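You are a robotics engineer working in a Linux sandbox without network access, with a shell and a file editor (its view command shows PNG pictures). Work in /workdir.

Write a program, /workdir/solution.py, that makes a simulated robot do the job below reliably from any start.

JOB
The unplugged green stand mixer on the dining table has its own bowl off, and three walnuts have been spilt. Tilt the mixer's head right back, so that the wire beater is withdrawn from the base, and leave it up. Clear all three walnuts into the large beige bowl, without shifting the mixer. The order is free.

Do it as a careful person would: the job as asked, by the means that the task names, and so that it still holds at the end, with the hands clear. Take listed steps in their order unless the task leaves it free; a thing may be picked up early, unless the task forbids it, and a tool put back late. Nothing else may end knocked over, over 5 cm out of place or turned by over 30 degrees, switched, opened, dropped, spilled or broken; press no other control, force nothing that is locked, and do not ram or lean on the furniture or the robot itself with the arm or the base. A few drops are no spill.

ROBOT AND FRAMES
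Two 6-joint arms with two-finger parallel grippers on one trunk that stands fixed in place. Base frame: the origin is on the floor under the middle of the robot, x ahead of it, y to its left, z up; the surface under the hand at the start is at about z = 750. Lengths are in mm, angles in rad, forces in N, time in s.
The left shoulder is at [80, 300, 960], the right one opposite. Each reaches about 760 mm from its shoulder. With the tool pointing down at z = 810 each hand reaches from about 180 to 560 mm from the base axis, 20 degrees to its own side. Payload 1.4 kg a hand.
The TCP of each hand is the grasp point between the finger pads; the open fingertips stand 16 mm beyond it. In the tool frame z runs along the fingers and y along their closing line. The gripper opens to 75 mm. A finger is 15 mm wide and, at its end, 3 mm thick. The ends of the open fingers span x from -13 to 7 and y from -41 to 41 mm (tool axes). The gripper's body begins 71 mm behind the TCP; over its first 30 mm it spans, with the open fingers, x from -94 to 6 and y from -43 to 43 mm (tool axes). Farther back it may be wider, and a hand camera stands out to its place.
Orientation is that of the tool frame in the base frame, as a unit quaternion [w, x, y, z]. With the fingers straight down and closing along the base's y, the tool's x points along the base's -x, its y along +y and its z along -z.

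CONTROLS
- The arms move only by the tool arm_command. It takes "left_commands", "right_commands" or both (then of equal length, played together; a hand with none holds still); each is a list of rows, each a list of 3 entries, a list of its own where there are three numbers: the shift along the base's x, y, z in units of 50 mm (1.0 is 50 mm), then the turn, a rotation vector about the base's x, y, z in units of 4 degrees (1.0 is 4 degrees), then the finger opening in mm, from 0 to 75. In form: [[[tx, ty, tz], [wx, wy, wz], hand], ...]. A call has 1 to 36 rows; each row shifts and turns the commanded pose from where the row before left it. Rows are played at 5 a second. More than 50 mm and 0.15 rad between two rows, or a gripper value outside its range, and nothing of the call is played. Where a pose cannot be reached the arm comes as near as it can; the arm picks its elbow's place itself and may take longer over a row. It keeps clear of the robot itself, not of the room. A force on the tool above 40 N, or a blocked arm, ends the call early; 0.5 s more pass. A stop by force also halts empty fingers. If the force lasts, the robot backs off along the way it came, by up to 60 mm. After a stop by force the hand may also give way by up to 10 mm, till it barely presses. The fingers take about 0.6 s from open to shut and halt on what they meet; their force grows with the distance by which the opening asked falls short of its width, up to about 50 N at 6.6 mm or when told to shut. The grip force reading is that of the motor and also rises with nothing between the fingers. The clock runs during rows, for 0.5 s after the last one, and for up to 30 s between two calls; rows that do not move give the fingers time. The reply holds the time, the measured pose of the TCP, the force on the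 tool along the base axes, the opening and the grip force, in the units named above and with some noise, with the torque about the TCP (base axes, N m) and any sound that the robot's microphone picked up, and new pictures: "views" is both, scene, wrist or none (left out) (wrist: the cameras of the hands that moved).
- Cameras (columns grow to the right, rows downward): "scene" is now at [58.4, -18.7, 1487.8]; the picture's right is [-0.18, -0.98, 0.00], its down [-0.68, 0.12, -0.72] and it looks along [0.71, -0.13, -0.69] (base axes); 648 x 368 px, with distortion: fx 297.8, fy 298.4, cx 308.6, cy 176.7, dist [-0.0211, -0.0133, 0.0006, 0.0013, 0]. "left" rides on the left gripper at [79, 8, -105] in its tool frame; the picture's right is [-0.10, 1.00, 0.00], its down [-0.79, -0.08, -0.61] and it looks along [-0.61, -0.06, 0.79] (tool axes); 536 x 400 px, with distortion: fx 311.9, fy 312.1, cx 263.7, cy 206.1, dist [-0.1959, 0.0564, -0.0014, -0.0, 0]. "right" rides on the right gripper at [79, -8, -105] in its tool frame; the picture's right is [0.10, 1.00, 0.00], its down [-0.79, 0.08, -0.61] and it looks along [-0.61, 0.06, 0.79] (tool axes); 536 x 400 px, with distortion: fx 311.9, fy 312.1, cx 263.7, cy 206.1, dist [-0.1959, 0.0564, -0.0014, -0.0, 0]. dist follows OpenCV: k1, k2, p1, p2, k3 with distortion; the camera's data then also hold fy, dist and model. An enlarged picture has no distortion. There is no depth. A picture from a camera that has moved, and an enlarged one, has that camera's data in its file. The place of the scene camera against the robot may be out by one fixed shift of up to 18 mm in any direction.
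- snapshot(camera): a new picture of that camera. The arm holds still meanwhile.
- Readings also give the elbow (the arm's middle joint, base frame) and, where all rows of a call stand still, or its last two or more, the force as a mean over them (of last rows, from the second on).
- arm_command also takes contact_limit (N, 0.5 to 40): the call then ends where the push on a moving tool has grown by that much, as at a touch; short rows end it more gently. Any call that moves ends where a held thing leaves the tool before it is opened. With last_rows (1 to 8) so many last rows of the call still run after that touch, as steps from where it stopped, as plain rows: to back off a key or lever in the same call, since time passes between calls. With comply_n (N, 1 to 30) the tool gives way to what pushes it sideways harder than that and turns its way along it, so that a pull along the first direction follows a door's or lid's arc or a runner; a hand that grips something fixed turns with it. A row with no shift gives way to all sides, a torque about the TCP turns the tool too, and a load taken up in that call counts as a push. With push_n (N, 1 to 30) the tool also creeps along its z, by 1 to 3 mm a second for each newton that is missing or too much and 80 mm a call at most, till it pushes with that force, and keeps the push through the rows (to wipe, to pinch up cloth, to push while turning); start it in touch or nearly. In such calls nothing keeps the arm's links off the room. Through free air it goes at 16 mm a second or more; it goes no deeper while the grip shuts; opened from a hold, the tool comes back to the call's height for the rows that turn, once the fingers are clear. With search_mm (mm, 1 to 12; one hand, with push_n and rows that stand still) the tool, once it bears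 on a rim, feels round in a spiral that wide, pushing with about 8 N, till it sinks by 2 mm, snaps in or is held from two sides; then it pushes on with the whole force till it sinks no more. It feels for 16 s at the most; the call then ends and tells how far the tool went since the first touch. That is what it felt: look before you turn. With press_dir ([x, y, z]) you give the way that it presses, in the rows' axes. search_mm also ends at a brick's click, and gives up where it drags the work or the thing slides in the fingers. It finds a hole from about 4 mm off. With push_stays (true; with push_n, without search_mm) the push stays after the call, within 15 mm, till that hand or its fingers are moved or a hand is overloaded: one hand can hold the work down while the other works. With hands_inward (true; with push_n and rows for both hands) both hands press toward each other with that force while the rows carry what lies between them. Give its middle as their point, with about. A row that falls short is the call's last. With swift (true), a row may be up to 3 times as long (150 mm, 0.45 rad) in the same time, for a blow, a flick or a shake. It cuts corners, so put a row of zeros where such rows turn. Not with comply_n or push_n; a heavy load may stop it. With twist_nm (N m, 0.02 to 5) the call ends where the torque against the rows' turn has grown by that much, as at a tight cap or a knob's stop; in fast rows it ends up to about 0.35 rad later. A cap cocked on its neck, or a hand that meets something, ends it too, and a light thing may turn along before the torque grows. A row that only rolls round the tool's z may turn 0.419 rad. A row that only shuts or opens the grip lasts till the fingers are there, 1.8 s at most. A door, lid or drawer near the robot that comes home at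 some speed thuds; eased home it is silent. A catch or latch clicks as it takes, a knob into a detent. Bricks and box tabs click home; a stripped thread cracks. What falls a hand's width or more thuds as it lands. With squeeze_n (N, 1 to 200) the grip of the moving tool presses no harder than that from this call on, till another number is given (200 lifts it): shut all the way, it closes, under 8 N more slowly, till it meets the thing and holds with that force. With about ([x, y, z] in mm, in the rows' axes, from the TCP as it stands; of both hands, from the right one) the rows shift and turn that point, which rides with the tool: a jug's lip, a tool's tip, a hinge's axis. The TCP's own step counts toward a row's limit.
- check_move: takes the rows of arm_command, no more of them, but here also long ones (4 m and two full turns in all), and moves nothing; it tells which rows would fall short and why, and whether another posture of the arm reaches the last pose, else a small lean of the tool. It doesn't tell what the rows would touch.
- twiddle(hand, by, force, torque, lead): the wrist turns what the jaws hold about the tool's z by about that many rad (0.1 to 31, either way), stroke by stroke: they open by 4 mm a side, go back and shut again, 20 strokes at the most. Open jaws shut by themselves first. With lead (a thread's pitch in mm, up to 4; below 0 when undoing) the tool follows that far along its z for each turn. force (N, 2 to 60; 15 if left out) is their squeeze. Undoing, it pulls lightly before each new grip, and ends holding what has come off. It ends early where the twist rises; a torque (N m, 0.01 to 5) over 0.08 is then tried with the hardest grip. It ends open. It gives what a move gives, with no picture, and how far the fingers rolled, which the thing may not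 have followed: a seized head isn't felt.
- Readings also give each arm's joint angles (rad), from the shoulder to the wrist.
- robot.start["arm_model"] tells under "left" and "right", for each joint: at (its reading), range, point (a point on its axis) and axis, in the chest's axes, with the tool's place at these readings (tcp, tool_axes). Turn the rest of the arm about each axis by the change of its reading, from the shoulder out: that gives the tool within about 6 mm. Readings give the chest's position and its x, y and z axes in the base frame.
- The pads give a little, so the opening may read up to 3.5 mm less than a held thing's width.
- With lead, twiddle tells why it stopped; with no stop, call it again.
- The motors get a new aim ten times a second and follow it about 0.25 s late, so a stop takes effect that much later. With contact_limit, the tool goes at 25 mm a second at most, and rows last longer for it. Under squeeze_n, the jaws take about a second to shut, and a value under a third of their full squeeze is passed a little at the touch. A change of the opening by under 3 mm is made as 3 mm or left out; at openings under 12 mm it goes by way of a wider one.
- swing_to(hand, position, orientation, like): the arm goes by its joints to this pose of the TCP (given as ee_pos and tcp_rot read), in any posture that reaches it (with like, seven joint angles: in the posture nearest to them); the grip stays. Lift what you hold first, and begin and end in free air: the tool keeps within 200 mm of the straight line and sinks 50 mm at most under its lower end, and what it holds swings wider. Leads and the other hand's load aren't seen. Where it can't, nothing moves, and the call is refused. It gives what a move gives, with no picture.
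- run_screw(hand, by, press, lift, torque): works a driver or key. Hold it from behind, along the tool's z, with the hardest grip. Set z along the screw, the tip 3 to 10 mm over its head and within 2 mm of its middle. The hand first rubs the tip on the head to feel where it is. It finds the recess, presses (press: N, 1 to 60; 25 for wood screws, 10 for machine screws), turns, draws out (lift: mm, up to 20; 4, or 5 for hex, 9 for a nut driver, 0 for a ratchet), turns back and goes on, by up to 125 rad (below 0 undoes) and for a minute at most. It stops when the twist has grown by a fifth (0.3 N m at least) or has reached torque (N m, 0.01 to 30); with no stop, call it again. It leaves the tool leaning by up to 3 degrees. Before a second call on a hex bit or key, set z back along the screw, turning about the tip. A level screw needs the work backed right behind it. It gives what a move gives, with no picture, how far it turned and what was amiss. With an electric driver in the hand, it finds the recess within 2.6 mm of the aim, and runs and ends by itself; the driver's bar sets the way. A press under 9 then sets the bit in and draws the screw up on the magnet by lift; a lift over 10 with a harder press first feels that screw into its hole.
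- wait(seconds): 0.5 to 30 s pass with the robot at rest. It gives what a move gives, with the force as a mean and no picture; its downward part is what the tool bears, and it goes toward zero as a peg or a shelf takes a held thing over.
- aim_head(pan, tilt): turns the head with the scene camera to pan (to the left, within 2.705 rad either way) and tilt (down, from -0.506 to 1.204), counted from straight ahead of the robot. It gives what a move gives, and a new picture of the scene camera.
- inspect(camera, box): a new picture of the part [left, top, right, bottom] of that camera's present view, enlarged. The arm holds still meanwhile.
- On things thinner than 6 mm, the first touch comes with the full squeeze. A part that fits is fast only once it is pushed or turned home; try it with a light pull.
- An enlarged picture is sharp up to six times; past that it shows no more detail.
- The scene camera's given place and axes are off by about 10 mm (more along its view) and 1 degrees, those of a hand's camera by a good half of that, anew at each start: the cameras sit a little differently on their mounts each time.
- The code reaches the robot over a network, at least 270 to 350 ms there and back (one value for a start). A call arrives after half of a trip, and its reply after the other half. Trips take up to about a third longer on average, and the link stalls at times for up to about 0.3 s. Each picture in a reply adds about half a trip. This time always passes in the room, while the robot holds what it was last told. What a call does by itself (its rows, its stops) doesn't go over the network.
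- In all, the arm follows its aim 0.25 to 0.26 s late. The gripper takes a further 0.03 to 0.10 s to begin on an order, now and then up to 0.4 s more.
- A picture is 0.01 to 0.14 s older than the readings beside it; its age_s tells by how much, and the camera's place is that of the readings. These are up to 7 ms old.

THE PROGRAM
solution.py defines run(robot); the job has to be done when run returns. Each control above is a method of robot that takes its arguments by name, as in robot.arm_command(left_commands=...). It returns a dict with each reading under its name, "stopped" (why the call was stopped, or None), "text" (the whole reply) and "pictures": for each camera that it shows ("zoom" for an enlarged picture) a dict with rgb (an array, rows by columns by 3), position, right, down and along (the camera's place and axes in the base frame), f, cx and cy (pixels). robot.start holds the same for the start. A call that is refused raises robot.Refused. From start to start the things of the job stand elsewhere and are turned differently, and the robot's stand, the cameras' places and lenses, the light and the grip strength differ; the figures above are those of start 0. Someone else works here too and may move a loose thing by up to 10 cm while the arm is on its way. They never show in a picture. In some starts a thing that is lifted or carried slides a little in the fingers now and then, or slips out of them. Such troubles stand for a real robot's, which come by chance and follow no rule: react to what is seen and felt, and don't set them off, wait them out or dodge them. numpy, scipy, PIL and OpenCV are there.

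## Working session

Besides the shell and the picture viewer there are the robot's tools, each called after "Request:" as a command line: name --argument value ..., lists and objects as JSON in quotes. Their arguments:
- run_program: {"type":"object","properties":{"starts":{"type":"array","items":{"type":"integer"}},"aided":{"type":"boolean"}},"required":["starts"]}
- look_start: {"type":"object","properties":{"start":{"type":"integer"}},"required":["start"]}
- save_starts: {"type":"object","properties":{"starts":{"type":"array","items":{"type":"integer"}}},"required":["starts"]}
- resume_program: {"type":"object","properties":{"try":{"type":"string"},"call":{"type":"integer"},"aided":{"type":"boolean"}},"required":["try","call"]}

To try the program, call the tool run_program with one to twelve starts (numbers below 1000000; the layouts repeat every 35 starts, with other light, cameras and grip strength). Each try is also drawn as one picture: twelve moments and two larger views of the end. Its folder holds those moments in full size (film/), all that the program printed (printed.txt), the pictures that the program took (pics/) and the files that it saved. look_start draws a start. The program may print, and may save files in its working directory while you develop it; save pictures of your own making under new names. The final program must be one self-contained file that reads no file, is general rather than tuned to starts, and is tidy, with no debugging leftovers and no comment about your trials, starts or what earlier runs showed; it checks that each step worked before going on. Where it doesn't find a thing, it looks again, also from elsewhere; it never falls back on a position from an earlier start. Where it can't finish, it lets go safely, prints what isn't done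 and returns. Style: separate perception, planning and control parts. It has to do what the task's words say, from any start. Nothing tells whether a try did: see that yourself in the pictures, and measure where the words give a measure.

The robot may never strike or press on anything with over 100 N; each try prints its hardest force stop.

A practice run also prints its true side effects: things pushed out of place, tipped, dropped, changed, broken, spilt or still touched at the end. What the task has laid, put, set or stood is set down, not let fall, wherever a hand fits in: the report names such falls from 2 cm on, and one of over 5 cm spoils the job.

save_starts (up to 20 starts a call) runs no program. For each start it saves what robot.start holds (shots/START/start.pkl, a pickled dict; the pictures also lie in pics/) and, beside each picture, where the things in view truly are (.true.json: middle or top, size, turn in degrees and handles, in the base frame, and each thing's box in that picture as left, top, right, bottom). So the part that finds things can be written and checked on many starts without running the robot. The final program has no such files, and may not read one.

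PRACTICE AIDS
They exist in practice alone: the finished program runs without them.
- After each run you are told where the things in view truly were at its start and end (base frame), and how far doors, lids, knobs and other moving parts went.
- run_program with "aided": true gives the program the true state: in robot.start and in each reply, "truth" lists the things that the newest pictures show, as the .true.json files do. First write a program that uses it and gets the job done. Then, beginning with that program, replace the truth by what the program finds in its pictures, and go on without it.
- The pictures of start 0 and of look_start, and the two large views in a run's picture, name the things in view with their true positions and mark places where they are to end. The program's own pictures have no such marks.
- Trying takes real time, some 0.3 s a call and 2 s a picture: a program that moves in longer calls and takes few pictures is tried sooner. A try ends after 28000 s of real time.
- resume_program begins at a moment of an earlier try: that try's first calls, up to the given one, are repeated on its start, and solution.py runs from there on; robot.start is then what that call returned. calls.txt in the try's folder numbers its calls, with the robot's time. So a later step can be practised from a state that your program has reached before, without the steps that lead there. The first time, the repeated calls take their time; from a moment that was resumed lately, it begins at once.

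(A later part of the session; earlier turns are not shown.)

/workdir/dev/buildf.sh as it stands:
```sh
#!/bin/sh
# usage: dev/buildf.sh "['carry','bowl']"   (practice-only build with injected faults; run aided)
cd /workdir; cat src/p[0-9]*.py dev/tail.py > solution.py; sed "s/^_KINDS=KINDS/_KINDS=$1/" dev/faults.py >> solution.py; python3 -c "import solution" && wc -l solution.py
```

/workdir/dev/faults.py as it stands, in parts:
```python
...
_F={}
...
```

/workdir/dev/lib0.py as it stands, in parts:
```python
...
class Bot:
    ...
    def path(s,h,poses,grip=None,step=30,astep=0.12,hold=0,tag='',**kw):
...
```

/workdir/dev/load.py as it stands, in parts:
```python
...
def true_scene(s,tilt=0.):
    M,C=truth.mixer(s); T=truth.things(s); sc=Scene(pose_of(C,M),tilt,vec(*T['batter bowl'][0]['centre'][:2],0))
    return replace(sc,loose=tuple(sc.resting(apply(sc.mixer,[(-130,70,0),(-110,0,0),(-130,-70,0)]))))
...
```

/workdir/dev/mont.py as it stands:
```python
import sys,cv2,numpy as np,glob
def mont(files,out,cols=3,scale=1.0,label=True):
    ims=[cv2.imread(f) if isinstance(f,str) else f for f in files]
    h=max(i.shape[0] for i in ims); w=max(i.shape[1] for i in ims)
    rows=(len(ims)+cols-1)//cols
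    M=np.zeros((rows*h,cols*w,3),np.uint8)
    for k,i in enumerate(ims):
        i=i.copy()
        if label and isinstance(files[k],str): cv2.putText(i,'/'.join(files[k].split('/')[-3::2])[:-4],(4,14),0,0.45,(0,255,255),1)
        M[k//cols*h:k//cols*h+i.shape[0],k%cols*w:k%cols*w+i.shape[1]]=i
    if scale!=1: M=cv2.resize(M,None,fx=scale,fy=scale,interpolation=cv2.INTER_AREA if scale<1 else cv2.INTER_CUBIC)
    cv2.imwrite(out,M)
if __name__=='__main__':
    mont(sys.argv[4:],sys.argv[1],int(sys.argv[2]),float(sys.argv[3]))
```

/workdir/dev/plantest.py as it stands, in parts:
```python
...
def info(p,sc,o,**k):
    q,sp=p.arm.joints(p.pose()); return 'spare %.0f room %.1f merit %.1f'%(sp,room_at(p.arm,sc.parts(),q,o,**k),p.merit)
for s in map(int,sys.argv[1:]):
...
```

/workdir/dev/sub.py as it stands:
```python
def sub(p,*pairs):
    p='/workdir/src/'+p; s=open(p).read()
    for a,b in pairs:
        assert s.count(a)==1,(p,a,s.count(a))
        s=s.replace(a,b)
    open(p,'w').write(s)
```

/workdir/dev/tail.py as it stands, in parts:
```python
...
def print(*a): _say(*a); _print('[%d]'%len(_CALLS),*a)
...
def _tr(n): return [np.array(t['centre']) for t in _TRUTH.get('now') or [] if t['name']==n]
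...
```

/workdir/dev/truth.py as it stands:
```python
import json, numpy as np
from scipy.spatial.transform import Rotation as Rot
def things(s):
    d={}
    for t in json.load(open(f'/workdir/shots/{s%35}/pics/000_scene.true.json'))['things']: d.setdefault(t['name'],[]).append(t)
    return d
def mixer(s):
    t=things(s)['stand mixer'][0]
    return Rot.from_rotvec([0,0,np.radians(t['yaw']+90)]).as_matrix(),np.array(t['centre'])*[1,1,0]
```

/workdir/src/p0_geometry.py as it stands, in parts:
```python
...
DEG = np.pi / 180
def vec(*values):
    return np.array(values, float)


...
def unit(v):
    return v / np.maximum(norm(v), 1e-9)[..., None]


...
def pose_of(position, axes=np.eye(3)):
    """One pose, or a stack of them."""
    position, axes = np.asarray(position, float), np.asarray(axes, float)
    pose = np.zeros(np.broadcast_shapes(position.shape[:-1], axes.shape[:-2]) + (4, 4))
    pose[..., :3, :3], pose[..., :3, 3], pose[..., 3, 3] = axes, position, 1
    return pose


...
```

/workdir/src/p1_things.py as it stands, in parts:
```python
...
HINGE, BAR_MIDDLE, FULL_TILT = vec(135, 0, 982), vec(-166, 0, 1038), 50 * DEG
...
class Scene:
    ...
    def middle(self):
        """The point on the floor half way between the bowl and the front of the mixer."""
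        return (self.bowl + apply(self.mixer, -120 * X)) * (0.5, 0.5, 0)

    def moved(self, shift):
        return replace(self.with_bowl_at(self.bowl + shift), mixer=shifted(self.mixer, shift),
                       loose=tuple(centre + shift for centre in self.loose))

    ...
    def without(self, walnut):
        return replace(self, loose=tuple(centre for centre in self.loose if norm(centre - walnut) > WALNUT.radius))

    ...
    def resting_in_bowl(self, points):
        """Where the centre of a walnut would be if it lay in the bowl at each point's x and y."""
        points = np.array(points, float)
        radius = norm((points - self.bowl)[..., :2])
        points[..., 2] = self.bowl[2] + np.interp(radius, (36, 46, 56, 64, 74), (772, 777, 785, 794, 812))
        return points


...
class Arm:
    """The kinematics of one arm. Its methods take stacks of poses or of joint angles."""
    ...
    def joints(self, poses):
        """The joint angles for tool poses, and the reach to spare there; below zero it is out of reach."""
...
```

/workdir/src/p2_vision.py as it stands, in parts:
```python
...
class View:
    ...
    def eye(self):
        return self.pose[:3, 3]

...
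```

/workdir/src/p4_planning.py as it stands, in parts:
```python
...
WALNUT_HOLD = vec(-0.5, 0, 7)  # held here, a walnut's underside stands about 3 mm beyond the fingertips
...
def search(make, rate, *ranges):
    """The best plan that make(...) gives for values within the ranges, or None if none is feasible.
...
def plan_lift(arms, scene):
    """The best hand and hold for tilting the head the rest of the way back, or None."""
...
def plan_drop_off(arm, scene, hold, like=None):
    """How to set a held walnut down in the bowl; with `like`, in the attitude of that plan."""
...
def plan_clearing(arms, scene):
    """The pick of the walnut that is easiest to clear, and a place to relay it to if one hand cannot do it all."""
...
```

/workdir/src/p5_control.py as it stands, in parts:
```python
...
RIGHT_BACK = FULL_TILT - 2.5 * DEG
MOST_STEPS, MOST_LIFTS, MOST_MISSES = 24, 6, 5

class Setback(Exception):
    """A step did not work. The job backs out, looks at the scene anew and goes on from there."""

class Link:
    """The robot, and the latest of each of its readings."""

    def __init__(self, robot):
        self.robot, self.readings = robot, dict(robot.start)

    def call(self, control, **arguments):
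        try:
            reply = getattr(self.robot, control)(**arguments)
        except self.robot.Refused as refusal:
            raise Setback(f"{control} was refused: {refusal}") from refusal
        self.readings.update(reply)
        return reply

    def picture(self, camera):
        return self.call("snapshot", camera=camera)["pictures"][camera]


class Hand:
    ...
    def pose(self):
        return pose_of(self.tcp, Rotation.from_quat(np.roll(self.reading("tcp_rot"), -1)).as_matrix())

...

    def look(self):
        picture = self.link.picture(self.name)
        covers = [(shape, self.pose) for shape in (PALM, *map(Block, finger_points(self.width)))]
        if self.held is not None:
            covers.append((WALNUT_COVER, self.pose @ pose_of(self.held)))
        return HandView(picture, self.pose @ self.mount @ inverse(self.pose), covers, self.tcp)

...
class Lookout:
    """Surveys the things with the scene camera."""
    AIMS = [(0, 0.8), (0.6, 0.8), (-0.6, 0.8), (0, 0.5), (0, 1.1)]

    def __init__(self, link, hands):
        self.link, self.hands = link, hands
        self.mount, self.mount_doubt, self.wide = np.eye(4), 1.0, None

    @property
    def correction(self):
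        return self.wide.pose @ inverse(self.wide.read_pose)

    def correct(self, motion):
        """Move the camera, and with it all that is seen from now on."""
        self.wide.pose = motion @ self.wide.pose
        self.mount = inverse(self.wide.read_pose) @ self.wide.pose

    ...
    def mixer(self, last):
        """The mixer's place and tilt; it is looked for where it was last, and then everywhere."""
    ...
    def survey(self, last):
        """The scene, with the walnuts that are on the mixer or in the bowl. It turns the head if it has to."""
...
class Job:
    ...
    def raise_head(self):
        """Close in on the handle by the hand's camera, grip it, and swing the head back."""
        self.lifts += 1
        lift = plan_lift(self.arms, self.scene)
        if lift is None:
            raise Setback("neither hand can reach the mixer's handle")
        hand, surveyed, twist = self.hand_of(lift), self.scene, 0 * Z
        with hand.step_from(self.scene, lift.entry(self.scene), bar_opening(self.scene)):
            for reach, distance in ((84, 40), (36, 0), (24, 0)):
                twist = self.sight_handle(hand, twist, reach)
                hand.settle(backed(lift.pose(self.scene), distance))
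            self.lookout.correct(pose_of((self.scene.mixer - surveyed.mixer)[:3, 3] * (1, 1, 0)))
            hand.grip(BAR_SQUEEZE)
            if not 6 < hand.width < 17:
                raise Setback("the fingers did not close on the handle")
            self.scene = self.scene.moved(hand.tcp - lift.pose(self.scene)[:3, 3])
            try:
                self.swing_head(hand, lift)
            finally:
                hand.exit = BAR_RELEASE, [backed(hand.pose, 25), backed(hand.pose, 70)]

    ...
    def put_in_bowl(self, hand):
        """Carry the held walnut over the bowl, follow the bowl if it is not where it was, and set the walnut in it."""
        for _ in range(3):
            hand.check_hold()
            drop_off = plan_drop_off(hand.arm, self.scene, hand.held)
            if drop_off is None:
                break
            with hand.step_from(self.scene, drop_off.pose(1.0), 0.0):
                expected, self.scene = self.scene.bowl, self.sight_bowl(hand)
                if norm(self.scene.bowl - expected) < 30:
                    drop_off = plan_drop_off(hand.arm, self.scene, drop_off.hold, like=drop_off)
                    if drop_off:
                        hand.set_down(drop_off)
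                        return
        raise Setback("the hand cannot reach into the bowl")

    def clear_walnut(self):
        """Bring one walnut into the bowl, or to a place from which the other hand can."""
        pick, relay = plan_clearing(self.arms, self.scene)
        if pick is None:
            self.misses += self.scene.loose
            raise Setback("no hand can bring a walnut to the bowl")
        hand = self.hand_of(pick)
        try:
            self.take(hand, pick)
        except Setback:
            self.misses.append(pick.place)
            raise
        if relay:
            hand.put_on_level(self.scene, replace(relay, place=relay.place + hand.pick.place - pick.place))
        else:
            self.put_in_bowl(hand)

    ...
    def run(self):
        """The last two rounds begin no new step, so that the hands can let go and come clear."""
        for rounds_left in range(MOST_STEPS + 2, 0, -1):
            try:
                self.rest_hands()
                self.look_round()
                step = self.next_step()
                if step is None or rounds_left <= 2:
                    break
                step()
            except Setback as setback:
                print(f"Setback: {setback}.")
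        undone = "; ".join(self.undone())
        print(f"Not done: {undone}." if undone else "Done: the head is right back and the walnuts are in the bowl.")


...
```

View /workdir/runs/023_start221/film.png

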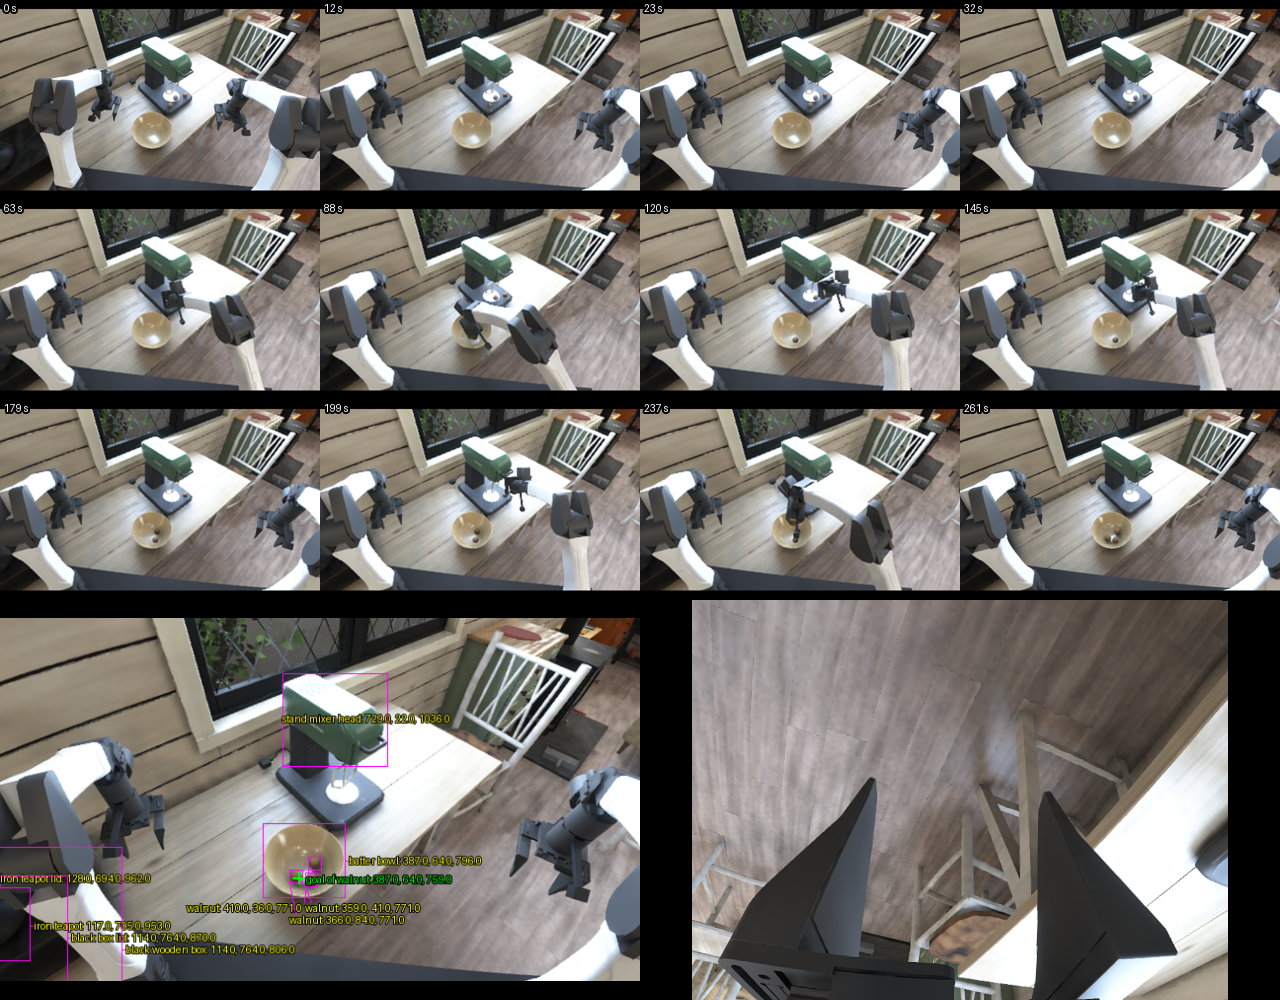

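```bash
cd /workdir && cat runs/023_start221/pics/005_zoom.json; cat > dev/replay.py <<'EOF'
exec(open('/workdir/dev/load.py').read())
import json,warnings; warnings.simplefilter('ignore')
def pic(path):
    d=json.load(open(path[:-4]+'.json')); d['rgb']=cv2.imread(path)[:,:,::-1].copy(); return d
class FakeLink:
    def __init__(s,run): s.files=[f for f in sorted(glob.glob(run+'/pics/*.png')) if not f.split('/')[-1].startswith('000') and ('scene' in f or 'zoom' in f)]
    def picture(s,c): return pic(s.files.pop(0))
    def call(s,c,**a): return {'pictures':{'zoom':pic(s.files.pop(0))}}
def surveyed(run): return Lookout(FakeLink(run),[]).survey(None)
def yaw(sc): return np.degrees(np.arctan2(sc.mixer[1,0],sc.mixer[0,0]))
EOF
cat > /tmp/t.py <<'EOF'
exec(open('/workdir/dev/replay.py').read())
arms=[Arm('left'),Arm('right')]
sc=surveyed('runs/023_start221'); print(sc.mixer[:3,3],yaw(sc),sc.tilt/DEG,sc.bowl,sc.loose)
pickle.dump((sc.mixer,sc.tilt,sc.bowl,sc.loose),open('/tmp/s221.pkl','wb'))
print(plan_lift(arms,sc))
ts=true_scene(11); print(ts.mixer[:3,3],yaw(ts)); print(plan_lift(arms,ts))
EOF
python3 /tmp/t.py
```

```text
{"position": [54.2, 11.6, 1480.0], "right": [0.1155, -0.9933, 0.0], "down": [-0.7394, -0.0859, -0.6677], "along": [0.6632, 0.0771, -0.7444], "f": 567.6, "cx": 275.0, "cy": 269.8, "age_s": 0.128}[749.   14.1   0. ] 45.421079192736876 -0.22378846409285402 [410.3  60.5   0.9] (array([606.9, -29.9, 799.6]), array([ 706.7, -128. ,  799.5]), array([670.4, -64.2, 804.8]))
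None
[721.  14.   0.] 45.00000000000001
Lift(arm=<__main__.Arm object at 0x7ff4919a65d0>, roll=-1.5707963267948966, first_slant=np.float64(0.5230263040911587), last_slant=np.float64(0.00238842542381385), first_pitch=np.float64(-0.010327352466108596), last_pitch=np.float64(-0.3320892689850536), sideways=np.float64(1.1798419159732056), depth=np.float64(7.952916066901657), merit=np.float64(-7.209533696171004))
```

```bash
cd /workdir && cat > dev/margin.py <<'EOF'
exec(open('/workdir/dev/replay.py').read())
from multiprocessing import Pool
arms=[Arm('left'),Arm('right')]
def one(a):
    s,d=a; sc=true_scene(s).moved(vec(*d)); out=[]
    for arm in arms:
        l=plan_lift([arm],sc)
        out.append('%s%5.1f'%(arm.name[0],l.merit) if l else '   -  ')
    return ' '.join(out)
if __name__=='__main__':
    D=[(0,0,0),(10,0,0),(20,0,0),(30,0,0),(40,0,0),(15,15,0),(15,-15,0),(15,0,15),(-30,0,0)]
    print('   ',' | '.join('%-13s'%str(d).replace(' ','') for d in D))
    with Pool(2) as P:
        for s in map(int,sys.argv[1:]): print('%3d'%s,' | '.join(P.map(one,[(s,d) for d in D])),flush=True)
EOF
python3 dev/margin.py 0 1 2 6 9 18 28 29
cat > /tmp/t.py <<'EOF'
import glob,re,sys,numpy as np
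sys.path.insert(0,'/workdir/dev'); import truth
np.set_printoptions(suppress=True,precision=0,linewidth=200)
A=[];B=[];seen=set()
for f in sorted(glob.glob('/workdir/runs/0[12]*_start*/log.txt'))[::-1]:
    s=int(re.search(r'start(\d+)',f)[1])
    if s in seen: continue
    m=[np.array(x.split(),float)[:2] for x in re.findall(r'fit_mixer \[([^\]]*)\]',open(f).read())]
    if len(m)<2: continue
    seen.add(s); C=np.array(truth.mixer(s%35)[1])[:2]; A.append(m[0]-C); B.append(m[-1]-C)
A,B=np.array(A),np.array(B); print(len(A))
for n,E in (('survey',A),('after hand',B)): print(n,'mean',E.mean(0),'sd',E.std(0),'min',E.min(0),'max',E.max(0))
print(np.c_[sorted(seen,key=lambda s:0)].T.shape, B.T)
EOF
python3 /tmp/t.py
```

```text
    (0,0,0)       | (10,0,0)      | (20,0,0)      | (30,0,0)      | (40,0,0)      | (15,15,0)     | (15,-15,0)    | (15,0,15)     | (-30,0,0)    
  0    -   r -1.5 |    -   r -2.1 |    -   r -2.9 |    -   r -3.7 |    -   r -4.8 |    -   r -2.7 |    -   r -2.3 |    -   r -3.1 |    -   r -0.5
  1 l -8.3 r -0.1 | l-10.7 r -0.3 | l-16.8 r -0.7 |    -   r -1.1 |    -   r -1.6 | l -9.1 r -0.6 |    -   r -0.3 | l-19.3 r -0.8 | l -4.0 r -0.1
  2 l -2.4 r -2.4 | l -3.1 r -3.1 | l -3.6 r -3.6 | l -4.2 r -4.2 | l -5.0 r -5.1 | l -2.7 r -3.7 | l -3.7 r -2.7 | l -3.8 r -3.8 | l -1.0 r -0.9
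  6 l-20.0 r -7.2 |    -   r -9.9 |    -      -   |    -      -   |    -      -   |    -      -   |    -   r -9.2 |    -      -   | l-11.8 r -3.7
  9 l-16.1 r -2.2 | l-19.4 r -3.0 |    -   r -3.9 |    -   r -4.8 |    -   r -5.7 | l-17.4 r -4.0 |    -   r -3.0 |    -   r -4.1 | l-10.8 r -0.7
 18 l -8.9    -   | l-11.1    -   | l-13.3    -   | l-17.1    -   | l-22.3    -   | l-10.5    -   | l-14.1    -   | l-14.3    -   | l -5.8 r -9.5
 28 l-16.5 r -4.0 |    -   r -5.0 |    -   r -6.0 |    -   r -7.6 |    -   r-10.9 |    -   r -6.2 |    -   r -4.9 |    -   r -6.3 | l -5.7 r -1.7
 29 l -2.8 r -3.6 | l -3.5 r -3.6 | l -4.3 r -3.5 | l -5.3 r -3.3 | l -6.5 r -3.7 | l -3.1 r -3.6 | l -4.9 r -3.4 | l -4.6 r -3.6 | l -1.5 r -4.0
37
survey mean [ 2. -1.] sd [9. 8.] min [-16. -16.] max [20. 20.]
after hand mean [ 2. -1.] sd [9. 3.] min [-11.  -8.] max [18.  6.]
(1, 37) [[ -8.   8.  -7.  15.   4.   9. -11.  -1. -10. -11.  12.  -8.  -7.  -2.   0.   9.  -6.  18.  14.   3.   9.  -2.  14.   6.  -5.  -5. -10.   6.  18.  13.   6.  -8.  -3.  12.  14.  -6.   8.]
 [  6.  -6.  -2.  -1.  -4.  -3.  -1.   1.  -0.  -4.  -1.   6.  -1.   3.   3.   2.   2.  -4.  -8.   2.  -1.   3.  -3.   3.   2.  -5.   1.   1.   2.  -1.   1.  -2.   1.   4.  -5.  -2.  -7.]]
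```

```bash
cd /workdir && cat > /tmp/t.py <<'EOF'
exec(open('/workdir/dev/replay.py').read())
arms=[Arm('left'),Arm('right')]
for s in (6,18,28):
    ts=true_scene(s)
    for d in (-30,-15,0,8,14):
        l=plan_lift(arms,ts.moved(d*X))
        if not l: print(s,d,None); continue
        sp=[float(l.arm.joints(l.pose(replace(ts,tilt=t)))[1]) for t in (0,FULL_TILT)]
        print(s,d,l.arm.name,np.degrees([l.first_slant,l.last_slant,l.first_pitch,l.last_pitch]),round(l.sideways),round(l.depth,1),'merit %.1f'%l.merit,'true spare',np.round(sp))
EOF
python3 /tmp/t.py
cat > dev/margin2.py <<'EOF'
exec(open('/workdir/dev/replay.py').read())
from multiprocessing import Pool
def one(a):
    s,d=a; arms=[Arm('left'),Arm('right')]; sc=replace(true_scene(s).moved(vec(*d)),tilt=FULL_TILT); out=''; worst=0
    for _ in range(8):
        if not sc.loose: break
        pick,relay=plan_clearing(arms,sc)
        if pick is None: out+='X'; break
        sc=sc.without(pick.place); worst=min(worst,pick.merit)
        if relay: sc=replace(sc,loose=sc.loose+(relay.place,)); out+=pick.arm.name[0]
        else:
            dr=plan_drop_off(pick.arm,sc,WALNUT_HOLD); worst=min(worst,dr.merit); sc=replace(sc,cleared=sc.cleared+(sc.resting_in_bowl(dr.place),)); out+=pick.arm.name[0].upper()
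    return '%-7s%4.0f'%(out,worst)
if __name__=='__main__':
    D=[(0,0,0),(28,0,0),(20,14,0),(20,-14,0)]
    print('   ',' | '.join('%-11s'%str(d).replace(' ','') for d in D))
    with Pool(2) as P:
        for s in map(int,sys.argv[1:]): print('%3d'%s,' | '.join(P.map(one,[(s,d) for d in D],1)),flush=True)
EOF
OMP_NUM_THREADS=1 timeout 540 python3 dev/margin2.py 0 29 6 18 28 1 2 9
```

```text
6 -30 right [  1.6 -15.2  -1.4 -18.8] 0 7.3 merit -3.7 true spare [94.  3.]
6 -15 right [ 28.7   0.8  -2.4 -14.5] 2 5.2 merit -5.4 true spare [70.  8.]
6 0 right [ 30.    0.1  -0.6 -19. ] 1 8.0 merit -7.2 true spare [63. 14.]
6 8 right [ 28.4  -0.2  -0.4 -19.8] 3 7.2 merit -9.3 true spare [71. 14.]
6 14 right [ 31.1  -1.5   0.2 -21.4] 4 8.0 merit -11.8 true spare [59. 16.]
18 -30 left [-21.6 -14.5   2.5 -12.6] -2 6.4 merit -5.8 true spare [70. -4.]
18 -15 left [-20.1 -16.8   1.5 -15. ] 0 7.8 merit -6.9 true spare [63.  5.]
18 0 left [-18.1 -20.   -2.5 -17.3] 1 8.0 merit -8.9 true spare [55. 13.]
18 8 left [-17.6 -21.4  -1.7 -18.5] 1 7.9 merit -10.5 true spare [53. 17.]
18 14 left [-18.9 -23.3  -5.8 -19.9] 2 7.9 merit -12.0 true spare [61. 21.]
28 -30 right [  0.7  13.6  -0.2 -15.2] 0 5.0 merit -1.7 true spare [97. 18.]
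28 -15 right [  1.5  14.5   1.7 -14.7] 0 5.7 merit -2.7 true spare [103.  20.]
28 0 right [  0.8  18.   -0.4 -15.3] -1 7.6 merit -4.0 true spare [96. 27.]
28 8 right [  0.   16.5   0.1 -18.7] -4 7.9 merit -4.8 true spare [98. 29.]
28 14 right [-27.4  -2.9  -3.4 -18.6] -3 5.4 merit -5.3 true spare [66. 33.]
    (0,0,0)     | (28,0,0)    | (20,14,0)   | (20,-14,0) 
  0 LrLrL    -7 | LrLrL   -13 | LrLrL    -9 | LRR     -22
 29 LLL     -12 | LLL     -19 | LLL     -15 | LLL     -17
  6 RRR      -7 | RRR     -11 | RRR     -10 | RRR      -8
 18 LLrL    -10 | LLX      -6 | LLrL    -21 | LLrL    -15
 28 LLrL     -5 | LLrL     -6 | LLrL     -4 | LLrL     -6
Still running in the background as job /tmp/bash_jobs.1000/68e5c99d3988 (pid 9543).
```

```bash
cd /workdir; cat /tmp/bash_jobs.1000/68e5c99d3988/stdout | tail -10; cat /tmp/bash_jobs.1000/68e5c99d3988/rc; md5sum solution.py dev/solution_final_a.py
```

```text
28 8 right [  0.   16.5   0.1 -18.7] -4 7.9 merit -4.8 true spare [98. 29.]
28 14 right [-27.4  -2.9  -3.4 -18.6] -3 5.4 merit -5.3 true spare [66. 33.]
    (0,0,0)     | (28,0,0)    | (20,14,0)   | (20,-14,0) 
  0 LrLrL    -7 | LrLrL   -13 | LrLrL    -9 | LRR     -22
 29 LLL     -12 | LLL     -19 | LLL     -15 | LLL     -17
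  6 RRR      -7 | RRR     -11 | RRR     -10 | RRR      -8
 18 LLrL    -10 | LLX      -6 | LLrL    -21 | LLrL    -15
 28 LLrL     -5 | LLrL     -6 | LLrL     -4 | LLrL     -6
  1 LLrL     -7 | LLrL     -7 | LLrL     -6 | LLrL     -6
  2 LLL      -4 | LLL      -5 | LLL      -5 | LLL      -5
124
93e9e0f5e0dc34ba57833829b03022e4  solution.py
93e9e0f5e0dc34ba57833829b03022e4  dev/solution_final_a.py
```

```bash
cd /workdir && cat > /tmp/e.py <<'EOF'
exec(open('/workdir/dev/sub.py').read())
sub('p5_control.py',
('''class Link:
''','''class OutOfReach(Setback):
    """No hand can do a step with the things where the scene camera shows them."""


class Link:
'''),
('''    AIMS = [(0, 0.8), (0.6, 0.8), (-0.6, 0.8), (0, 0.5), (0, 1.1)]
''','''    AIMS = [(0, 0.8), (0.6, 0.8), (-0.6, 0.8), (0, 0.5), (0, 1.1)]
    RANGE_DOUBT = 36.0  # by how much the camera's mounting may make things seem farther away than they are
'''),
('''        self.mount, self.mount_doubt, self.wide = np.eye(4), 1.0, None
''','''        self.mount, self.mount_doubt, self.wide = np.eye(4), 1.0, None
        self.presumed = 0.0  # how much nearer the things are taken to be than they were measured
'''),
('''    def look(self):
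        self.wide =''','''    def presume_nearer(self, scene):
        """Take the things to stand a little nearer, within the doubt. A hand's camera checks that before any touch."""
        step = min(self.RANGE_DOUBT / 3, self.RANGE_DOUBT - self.presumed)
        self.presumed += step
        self.correct(pose_of(-step * unit(scene.middle())))

    def look(self):
        self.wide ='''),
('''            raise Setback("neither hand can reach the mixer's handle")''','''            raise OutOfReach("neither hand can follow the mixer's handle all the way")'''),
('''            self.lookout.correct(pose_of((self.scene.mixer - surveyed.mixer)[:3, 3] * (1, 1, 0)))
''','''            self.lookout.correct(pose_of((self.scene.mixer - surveyed.mixer)[:3, 3] * (1, 1, 0)))
            self.lookout.presumed = 0.0
'''),
('''            raise Setback("no hand can bring a walnut to the bowl")''','''            raise OutOfReach("no hand can bring a walnut to the bowl")'''),
('''        raise Setback("the hand cannot reach into the bowl")''','''        hand.arm.mishaps.append(hand.pose)
        raise Setback("the hand cannot reach into the bowl")'''),
('''                print(f"Setback: {setback}.")
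''','''                print(f"Setback: {setback}.")
                if isinstance(setback, OutOfReach):
                    self.lookout.presume_nearer(self.scene)
'''),
('MOST_STEPS, MOST_LIFTS, MOST_MISSES = 24, 6, 5','MOST_STEPS, MOST_LIFTS, MOST_MISSES = 28, 9, 5'))
EOF
python3 /tmp/e.py && cat >> dev/faults.py <<'EOF'
_survey=Lookout.survey
def _survey2(self,last):
    sc=_survey(self,last)
    due={'cam':last is None,'cam2':sc.tilt>RIGHT_BACK}.get(_F['kind'])
    if due and not _F['done']:
        _F['done']=True; t=_tr('batter bowl')[0]*(1,1,0); a=_F['rng'].uniform(-.6,.6)+(np.pi if _F['nth']==0 and _F['kind']=='cam' else 0)
        want=(34 if _F['kind']=='cam' else 28)*vec(np.cos(a),np.sin(a),0); d=(t+want-sc.bowl)*(1,1,0)
        print('CAMERA error set to',want); self.correct(pose_of(d)); return sc.moved(d)
    return sc
Lookout.survey=_survey2
EOF
dev/buildf.sh "['cam']"; awk 'length>120' src/*.py
```

```text
1789 solution.py
```

```bash
cd /workdir && cat > /tmp/e.py <<'EOF'
exec(open('/workdir/dev/sub.py').read())
sub('p5_control.py',
('''    RANGE_DOUBT = 36.0  # by how much the camera's mounting may make things seem farther away than they are
''','''    NEARER = (12, 12, 12, -36)  # steps through the doubt of the camera's mounting, and back if they are no help
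'''),
('''        self.presumed = 0.0  # how much nearer the things are taken to be than they were measured
''','''        self.nearer = iter(self.NEARER)
'''),
('''        """Take the things to stand a little nearer, within the doubt. A hand's camera checks that before any touch."""
        step = min(self.RANGE_DOUBT / 3, self.RANGE_DOUBT - self.presumed)
        self.presumed += step
        self.correct(pose_of(-step * unit(scene.middle())))
''','''        """Take the things to stand a little nearer than they seem. A hand's camera checks that before any touch."""
        self.correct(pose_of(-next(self.nearer, 0) * unit(scene.middle())))

    def agree_with_hand(self, shift):
        """Take the things to stand where a hand's camera has found them."""
        self.correct(pose_of(shift * (1, 1, 0)))
        self.nearer = iter(self.NEARER)
'''),
('''            self.lookout.correct(pose_of((self.scene.mixer - surveyed.mixer)[:3, 3] * (1, 1, 0)))
            self.lookout.presumed = 0.0
''','''            self.lookout.agree_with_hand((self.scene.mixer - surveyed.mixer)[:3, 3])
'''))
EOF
python3 /tmp/e.py && dev/buildf.sh "['cam']"; awk 'length>120' src/*.py
```

```text
1791 solution.py
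```

Request:
run_program --starts '[221,6,11,18,28,0,29,9]' --aided true

```text
start 221: the program ran to its end; ended at 357 s after 150 calls; force stops 0; side effects: none; picture: runs/024_start221/film.png
truly, at the start (base frame, mm): stand mixer head middle [729.0, 22.0, 1036.0], turned to -0.0 degrees (shut 0.0, open 50.0); walnut middle [679.0, -127.0, 800.0], turned 45.0 degrees; batter bowl middle [387.0, 64.0, 796.0], turned -142.0 degrees; walnut middle [580.0, -28.0, 800.0], turned 45.0 degrees; walnut middle [643.0, -64.0, 806.0], turned 45.0 degrees; stand mixer beater middle [672.0, -35.0, 881.0], turned to 0.0 degrees (shut 0.0, open 180.0); stand mixer plug middle [792.0, 255.0, 771.0], turned 45.0 degrees; stand mixer middle [721.0, 14.0, 862.0], turned -45.0 degrees
truly, at the end (base frame, mm): stand mixer head middle [789.0, 82.0, 1112.0], turned to 49.9 degrees (shut 0.0, open 50.0); walnut middle [362.0, 38.0, 771.0], turned 70.0 degrees; batter bowl middle [387.0, 64.0, 796.0], turned -142.0 degrees; walnut middle [399.0, 47.0, 771.0], turned 121.0 degrees; walnut middle [376.0, 92.0, 771.0], turned -16.0 degrees; iron teapot lid middle [128.0, 694.0, 962.0], turned -45.0 degrees; iron teapot middle [117.0, 705.0, 953.0], turned 135.0 degrees; black box lid middle [114.0, 764.0, 870.0], turned -45.0 degrees; black wooden box middle [114.0, 764.0, 806.0], turned -45.0 degrees
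truly, parts that move: stand mixer head turns from 0 (shut) to 50 (open) degrees: -0 at the start, -0 to 50 on the way, 49.9 at the end; stand mixer beater turns from 0 (shut) to 180 (open) degrees: 0 at the start, 0 to 0.1 on the way, 0.1 at the end; stand mixer speed dial turns from 0 (shut) to 120 (open) degrees: 0 at the start, 0 to 0 on the way, 0 at the end
[0] FAULT cam 0 0.48
[6] CAMERA error set to [-30.   16.1   0. ]
[150] Done: the head is right back and the walnuts are in the bowl.
[150] time 353.7 cpu 72

start 6: the program ran to its end; ended at 339 s after 149 calls; force stops 0; side effects: none; picture: runs/024_start6/film.png
truly, at the start (base frame, mm): stand mixer head middle [729.0, 22.0, 1036.0], turned to -0.0 degrees (shut 0.0, open 50.0); walnut middle [679.0, -127.0, 800.0], turned 45.0 degrees; batter bowl middle [399.0, 123.0, 796.0], turned -162.0 degrees; walnut middle [580.0, -28.0, 800.0], turned 45.0 degrees; walnut middle [643.0, -64.0, 806.0], turned 45.0 degrees; stand mixer beater middle [672.0, -35.0, 881.0], turned to 0.0 degrees (shut 0.0, open 180.0); stand mixer plug middle [792.0, 255.0, 771.0], turned 45.0 degrees; stand mixer middle [721.0, 14.0, 862.0], turned -45.0 degrees
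truly, at the end (base frame, mm): stand mixer head middle [788.0, 81.0, 1111.0], turned to 49.4 degrees (shut 0.0, open 50.0); walnut middle [382.0, 101.0, 771.0], turned 76.0 degrees; batter bowl middle [399.0, 123.0, 796.0], turned -162.0 degrees; walnut middle [380.0, 146.0, 773.0], turned 44.0 degrees; walnut middle [429.0, 125.0, 772.0], turned -130.0 degrees; iron teapot middle [117.0, 705.0, 953.0], turned 135.0 degrees; black box lid middle [114.0, 764.0, 870.0], turned -45.0 degrees; black wooden box middle [114.0, 764.0, 806.0], turned -45.0 degrees
truly, parts that move: stand mixer head turns from 0 (shut) to 50 (open) degrees: -0 at the start, -0 to 50 on the way, 49.4 at the end; stand mixer beater turns from 0 (shut) to 180 (open) degrees: 0 at the start, 0 to 0.1 on the way, 0.1 at the end; stand mixer speed dial turns from 0 (shut) to 120 (open) degrees: 0 at the start, 0 to 0 on the way, 0 at the end
[0] FAULT cam 0 0.64
[6] CAMERA error set to [-32.5  -9.9   0. ]
[149] Done: the head is right back and the walnuts are in the bowl.
[149] time 337.1 cpu 71

start 11: the program ran to its end; ended at 350 s after 149 calls; force stops 0; side effects: none; picture: runs/024_start11/film.png
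truly, at the start (base frame, mm): stand mixer head middle [729.0, 22.0, 1036.0], turned to -0.0 degrees (shut 0.0, open 50.0); walnut middle [679.0, -127.0, 800.0], turned 45.0 degrees; batter bowl middle [387.0, 64.0, 796.0], turned -142.0 degrees; walnut middle [580.0, -28.0, 800.0], turned 45.0 degrees; walnut middle [643.0, -64.0, 806.0], turned 45.0 degrees; stand mixer beater middle [672.0, -35.0, 881.0], turned to 0.0 degrees (shut 0.0, open 180.0); stand mixer plug middle [792.0, 255.0, 771.0], turned 45.0 degrees; stand mixer middle [721.0, 14.0, 862.0], turned -45.0 degrees
truly, at the end (base frame, mm): stand mixer head middle [789.0, 82.0, 1112.0], turned to 50.0 degrees (shut 0.0, open 50.0); walnut middle [361.0, 41.0, 771.0], turned 75.0 degrees; batter bowl middle [387.0, 64.0, 796.0], turned -142.0 degrees; walnut middle [391.0, 56.0, 772.0], turned 58.0 degrees; walnut middle [374.0, 83.0, 773.0], turned -2.0 degrees; iron teapot lid middle [128.0, 694.0, 962.0], turned -45.0 degrees; iron teapot middle [117.0, 705.0, 953.0], turned 135.0 degrees; black box lid middle [114.0, 764.0, 870.0], turned -45.0 degrees; black wooden box middle [114.0, 764.0, 806.0], turned -45.0 degrees
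truly, parts that move: stand mixer head turns from 0 (shut) to 50 (open) degrees: -0 at the start, -0 to 50 on the way, 50 at the end; stand mixer beater turns from 0 (shut) to 180 (open) degrees: 0 at the start, 0 to 0.1 on the way, 0.1 at the end
[0] FAULT cam 0 0.3
[6] CAMERA error set to [-32.6   9.5   0. ]
[149] Done: the head is right back and the walnuts are in the bowl.
[149] time 347.1 cpu 74

start 18: the program ran to its end; ended at 357 s after 153 calls; force stops 0; side effects: none; picture: runs/024_start18/film.png
truly, at the start (base frame, mm): stand mixer head middle [729.0, 93.0, 1036.0], turned to -0.0 degrees (shut 0.0, open 50.0); walnut middle [679.0, -57.0, 800.0], turned 45.0 degrees; batter bowl middle [491.0, 218.0, 796.0], turned 139.0 degrees; walnut middle [580.0, 42.0, 800.0], turned 45.0 degrees; walnut middle [643.0, 7.0, 806.0], turned 45.0 degrees; stand mixer beater middle [672.0, 35.0, 881.0], turned to 0.0 degrees (shut 0.0, open 180.0); stand mixer middle [721.0, 85.0, 862.0], turned -45.0 degrees; stand mixer plug middle [792.0, 325.0, 771.0], turned 45.0 degrees
truly, at the end (base frame, mm): stand mixer head middle [789.0, 153.0, 1112.0], turned to 50.0 degrees (shut 0.0, open 50.0); walnut middle [465.0, 221.0, 771.0], turned 61.0 degrees; batter bowl middle [491.0, 218.0, 796.0], turned 139.0 degrees; walnut middle [498.0, 228.0, 771.0], turned 59.0 degrees; walnut middle [493.0, 183.0, 771.0], turned 169.0 degrees; iron teapot lid middle [128.0, 764.0, 962.0], turned -45.0 degrees; iron teapot middle [117.0, 776.0, 953.0], turned 135.0 degrees
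truly, parts that move: stand mixer head turns from 0 (shut) to 50 (open) degrees: -0 at the start, -0 to 50 on the way, 50 at the end; stand mixer beater turns from 0 (shut) to 180 (open) degrees: 0 at the start, 0 to 0.1 on the way, 0.1 at the end; stand mixer speed dial turns from 0 (shut) to 120 (open) degrees: 0 at the start, 0 to 0 on the way, 0 at the end
[0] FAULT cam 2 0.43
[6] CAMERA error set to [33.9  1.9  0. ]
[153] Done: the head is right back and the walnuts are in the bowl.
[153] time 354.8 cpu 74

start 28: the program ran to its end; ended at 370 s after 161 calls; force stops 0; side effects: none; picture: runs/024_start28/film.png
truly, at the start (base frame, mm): stand mixer head middle [731.0, -50.0, 1036.0], turned to -0.0 degrees (shut 0.0, open 50.0); walnut middle [590.0, -120.0, 800.0], turned 0.0 degrees; batter bowl middle [513.0, 271.0, 796.0], turned 140.0 degrees; walnut middle [590.0, 20.0, 800.0], turned 0.0 degrees; walnut middle [610.0, -50.0, 806.0], turned 0.0 degrees; stand mixer beater middle [650.0, -50.0, 881.0], turned to 0.0 degrees (shut 0.0, open 180.0); stand mixer middle [720.0, -50.0, 862.0], turned -90.0 degrees
truly, at the end (base frame, mm): stand mixer head middle [816.0, -50.0, 1111.0], turned to 49.7 degrees (shut 0.0, open 50.0); walnut middle [490.0, 274.0, 771.0], turned 14.0 degrees; batter bowl middle [513.0, 271.0, 796.0], turned 140.0 degrees; walnut middle [524.0, 274.0, 773.0], turned 42.0 degrees; walnut middle [521.0, 231.0, 773.0], turned 123.0 degrees
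truly, parts that move: stand mixer head turns from 0 (shut) to 50 (open) degrees: -0 at the start, -0 to 50 on the way, 49.7 at the end; stand mixer beater turns from 0 (shut) to 180 (open) degrees: 0 at the start, 0 to 0 on the way, 0 at the end; stand mixer speed dial turns from 0 (shut) to 120 (open) degrees: 0 at the start, 0 to 0 on the way, 0 at the end
[0] FAULT cam 1 0.8
[6] CAMERA error set to [31.7 12.2  0. ]
[161] Done: the head is right back and the walnuts are in the bowl.
[161] time 367.4 cpu 78

start 0: the program ran to its end; ended at 443 s after 198 calls; force stops 0; side effects: none; picture: runs/024_start0/film.png
truly, at the start (base frame, mm): stand mixer head middle [731.0, -150.0, 1036.0], turned to -0.0 degrees (shut 0.0, open 50.0); walnut middle [590.0, -220.0, 800.0], turned 0.0 degrees; batter bowl middle [575.0, 162.0, 796.0], turned 28.0 degrees; walnut middle [590.0, -80.0, 800.0], turned 0.0 degrees; walnut middle [610.0, -150.0, 806.0], turned 0.0 degrees; stand mixer beater middle [650.0, -150.0, 881.0], turned to 0.0 degrees (shut 0.0, open 180.0); stand mixer middle [720.0, -150.0, 862.0], turned -90.0 degrees
truly, at the end (base frame, mm): stand mixer head middle [816.0, -150.0, 1112.0], turned to 49.9 degrees (shut 0.0, open 50.0); walnut middle [539.0, 171.0, 771.0], turned 26.0 degrees; batter bowl middle [575.0, 162.0, 796.0], turned 28.0 degrees; walnut middle [582.0, 199.0, 771.0], turned -41.0 degrees; walnut middle [569.0, 136.0, 771.0], turned 111.0 degrees
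truly, parts that move: stand mixer head turns from 0 (shut) to 50 (open) degrees: -0 at the start, -0 to 50 on the way, 49.9 at the end; stand mixer beater turns from 0 (shut) to 180 (open) degrees: 0 at the start, 0 to 0.1 on the way, 0.1 at the end; stand mixer speed dial turns from 0 (shut) to 120 (open) degrees: 0 at the start, 0 to 0 on the way, 0 at the end
[0] FAULT cam 1 0.82
[7] CAMERA error set to [ 31.2 -13.6   0. ]
[198] Done: the head is right back and the walnuts are in the bowl.
[198] time 440.5 cpu 83

start 29: the program ran to its end; ended at 305 s after 130 calls; force stops 0; side effects: none; picture: runs/024_start29/film.png
truly, at the start (base frame, mm): stand mixer head middle [623.0, -128.0, 1036.0], turned to -0.0 degrees (shut 0.0, open 50.0); walnut middle [474.0, -78.0, 800.0], turned -45.0 degrees; batter bowl middle [697.0, 178.0, 796.0], turned 29.0 degrees; walnut middle [573.0, 21.0, 800.0], turned -45.0 degrees; walnut middle [537.0, -42.0, 806.0], turned -45.0 degrees; stand mixer speed dial middle [624.0, -232.0, 1038.0], turned to 0.0 degrees (shut 0.0, open 120.0); stand mixer beater middle [566.0, -71.0, 881.0], turned to 0.0 degrees (shut 0.0, open 180.0); stand mixer middle [615.0, -120.0, 862.0], turned -135.0 degrees; stand mixer cord middle [799.0, -273.0, 761.0]
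truly, at the end (base frame, mm): stand mixer head middle [683.0, -188.0, 1112.0], turned to 49.9 degrees (shut 0.0, open 50.0); walnut middle [685.0, 176.0, 771.0], turned -16.0 degrees; batter bowl middle [698.0, 177.0, 796.0], turned 30.0 degrees; walnut middle [704.0, 217.0, 773.0], turned -33.0 degrees; walnut middle [706.0, 135.0, 773.0], turned 61.0 degrees; stand mixer speed dial middle [667.0, -275.0, 1056.0], turned to 0.0 degrees (shut 0.0, open 120.0)
truly, parts that move: stand mixer head turns from 0 (shut) to 50 (open) degrees: -0 at the start, -0 to 50 on the way, 49.9 at the end; stand mixer speed dial turns from 0 (shut) to 120 (open) degrees: 0 at the start, 0 to 0 on the way, 0 at the end; stand mixer beater turns from 0 (shut) to 180 (open) degrees: 0 at the start, 0 to 0.1 on the way, 0.1 at the end
[0] FAULT cam 1 0.86
[6] CAMERA error set to [33.6  5.4  0. ]
[130] Done: the head is right back and the walnuts are in the bowl.
[130] time 302.3 cpu 57

start 9: the program ran to its end; ended at 342 s after 137 calls; force stops 0; side effects: none; picture: runs/024_start9/film.png
truly, at the start (base frame, mm): stand mixer head middle [693.0, -13.0, 1036.0], turned to -0.0 degrees (shut 0.0, open 50.0); walnut middle [643.0, -163.0, 800.0], turned 45.0 degrees; batter bowl middle [354.0, 60.0, 796.0], turned 9.0 degrees; walnut middle [544.0, -64.0, 800.0], turned 45.0 degrees; walnut middle [608.0, -99.0, 806.0], turned 45.0 degrees; stand mixer beater middle [636.0, -71.0, 881.0], turned to 0.0 degrees (shut 0.0, open 180.0); stand mixer plug middle [757.0, 219.0, 771.0], turned 45.0 degrees; stand mixer middle [686.0, -21.0, 862.0], turned -45.0 degrees
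truly, at the end (base frame, mm): stand mixer head middle [754.0, 47.0, 1112.0], turned to 49.9 degrees (shut 0.0, open 50.0); walnut middle [339.0, 39.0, 771.0], turned 79.0 degrees; batter bowl middle [354.0, 60.0, 796.0], turned 9.0 degrees; walnut middle [361.0, 69.0, 773.0], turned 57.0 degrees; walnut middle [324.0, 87.0, 773.0], turned -59.0 degrees; black box lid middle [78.0, 729.0, 870.0], turned -45.0 degrees; black wooden box middle [78.0, 729.0, 806.0], turned -45.0 degrees
truly, parts that move: stand mixer head turns from 0 (shut) to 50 (open) degrees: -0 at the start, -0 to 50 on the way, 49.9 at the end; stand mixer beater turns from 0 (shut) to 180 (open) degrees: 0 at the start, 0 to 0.1 on the way, 0.1 at the end
[0] FAULT cam 2 0.51
[6] CAMERA error set to [ 32.3 -10.5   0. ]
[137] Done: the head is right back and the walnuts are in the bowl.
[137] time 338.7 cpu 76
```

```bash
cd /workdir && python3 - <<'EOF'
s=open('dev/faults.py').read()
s=s[:s.index('_survey=Lookout.survey')]+'''_survey=Lookout.survey
def _survey2(self,last):
    sc=_survey(self,last); stage='up' if sc.tilt>RIGHT_BACK else 'down'
    if _F['kind']=='far' and stage not in _F:
        _F[stage]=True; t=_tr('batter bowl')[0]*(1,1,0); a=_F['rng'].uniform(-.2,.5)
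        want=(34 if stage=='down' else 30)*vec(np.cos(a),np.sin(a),0); d=(t+want-sc.bowl)*(1,1,0)
        print('CAMERA error set to',want); self.correct(pose_of(d)); return sc.moved(d)
    return sc
Lookout.survey=_survey2
'''
open('dev/faults.py','w').write(s)
EOF
dev/buildf.sh "['far']"
```

```text
1790 solution.py
```

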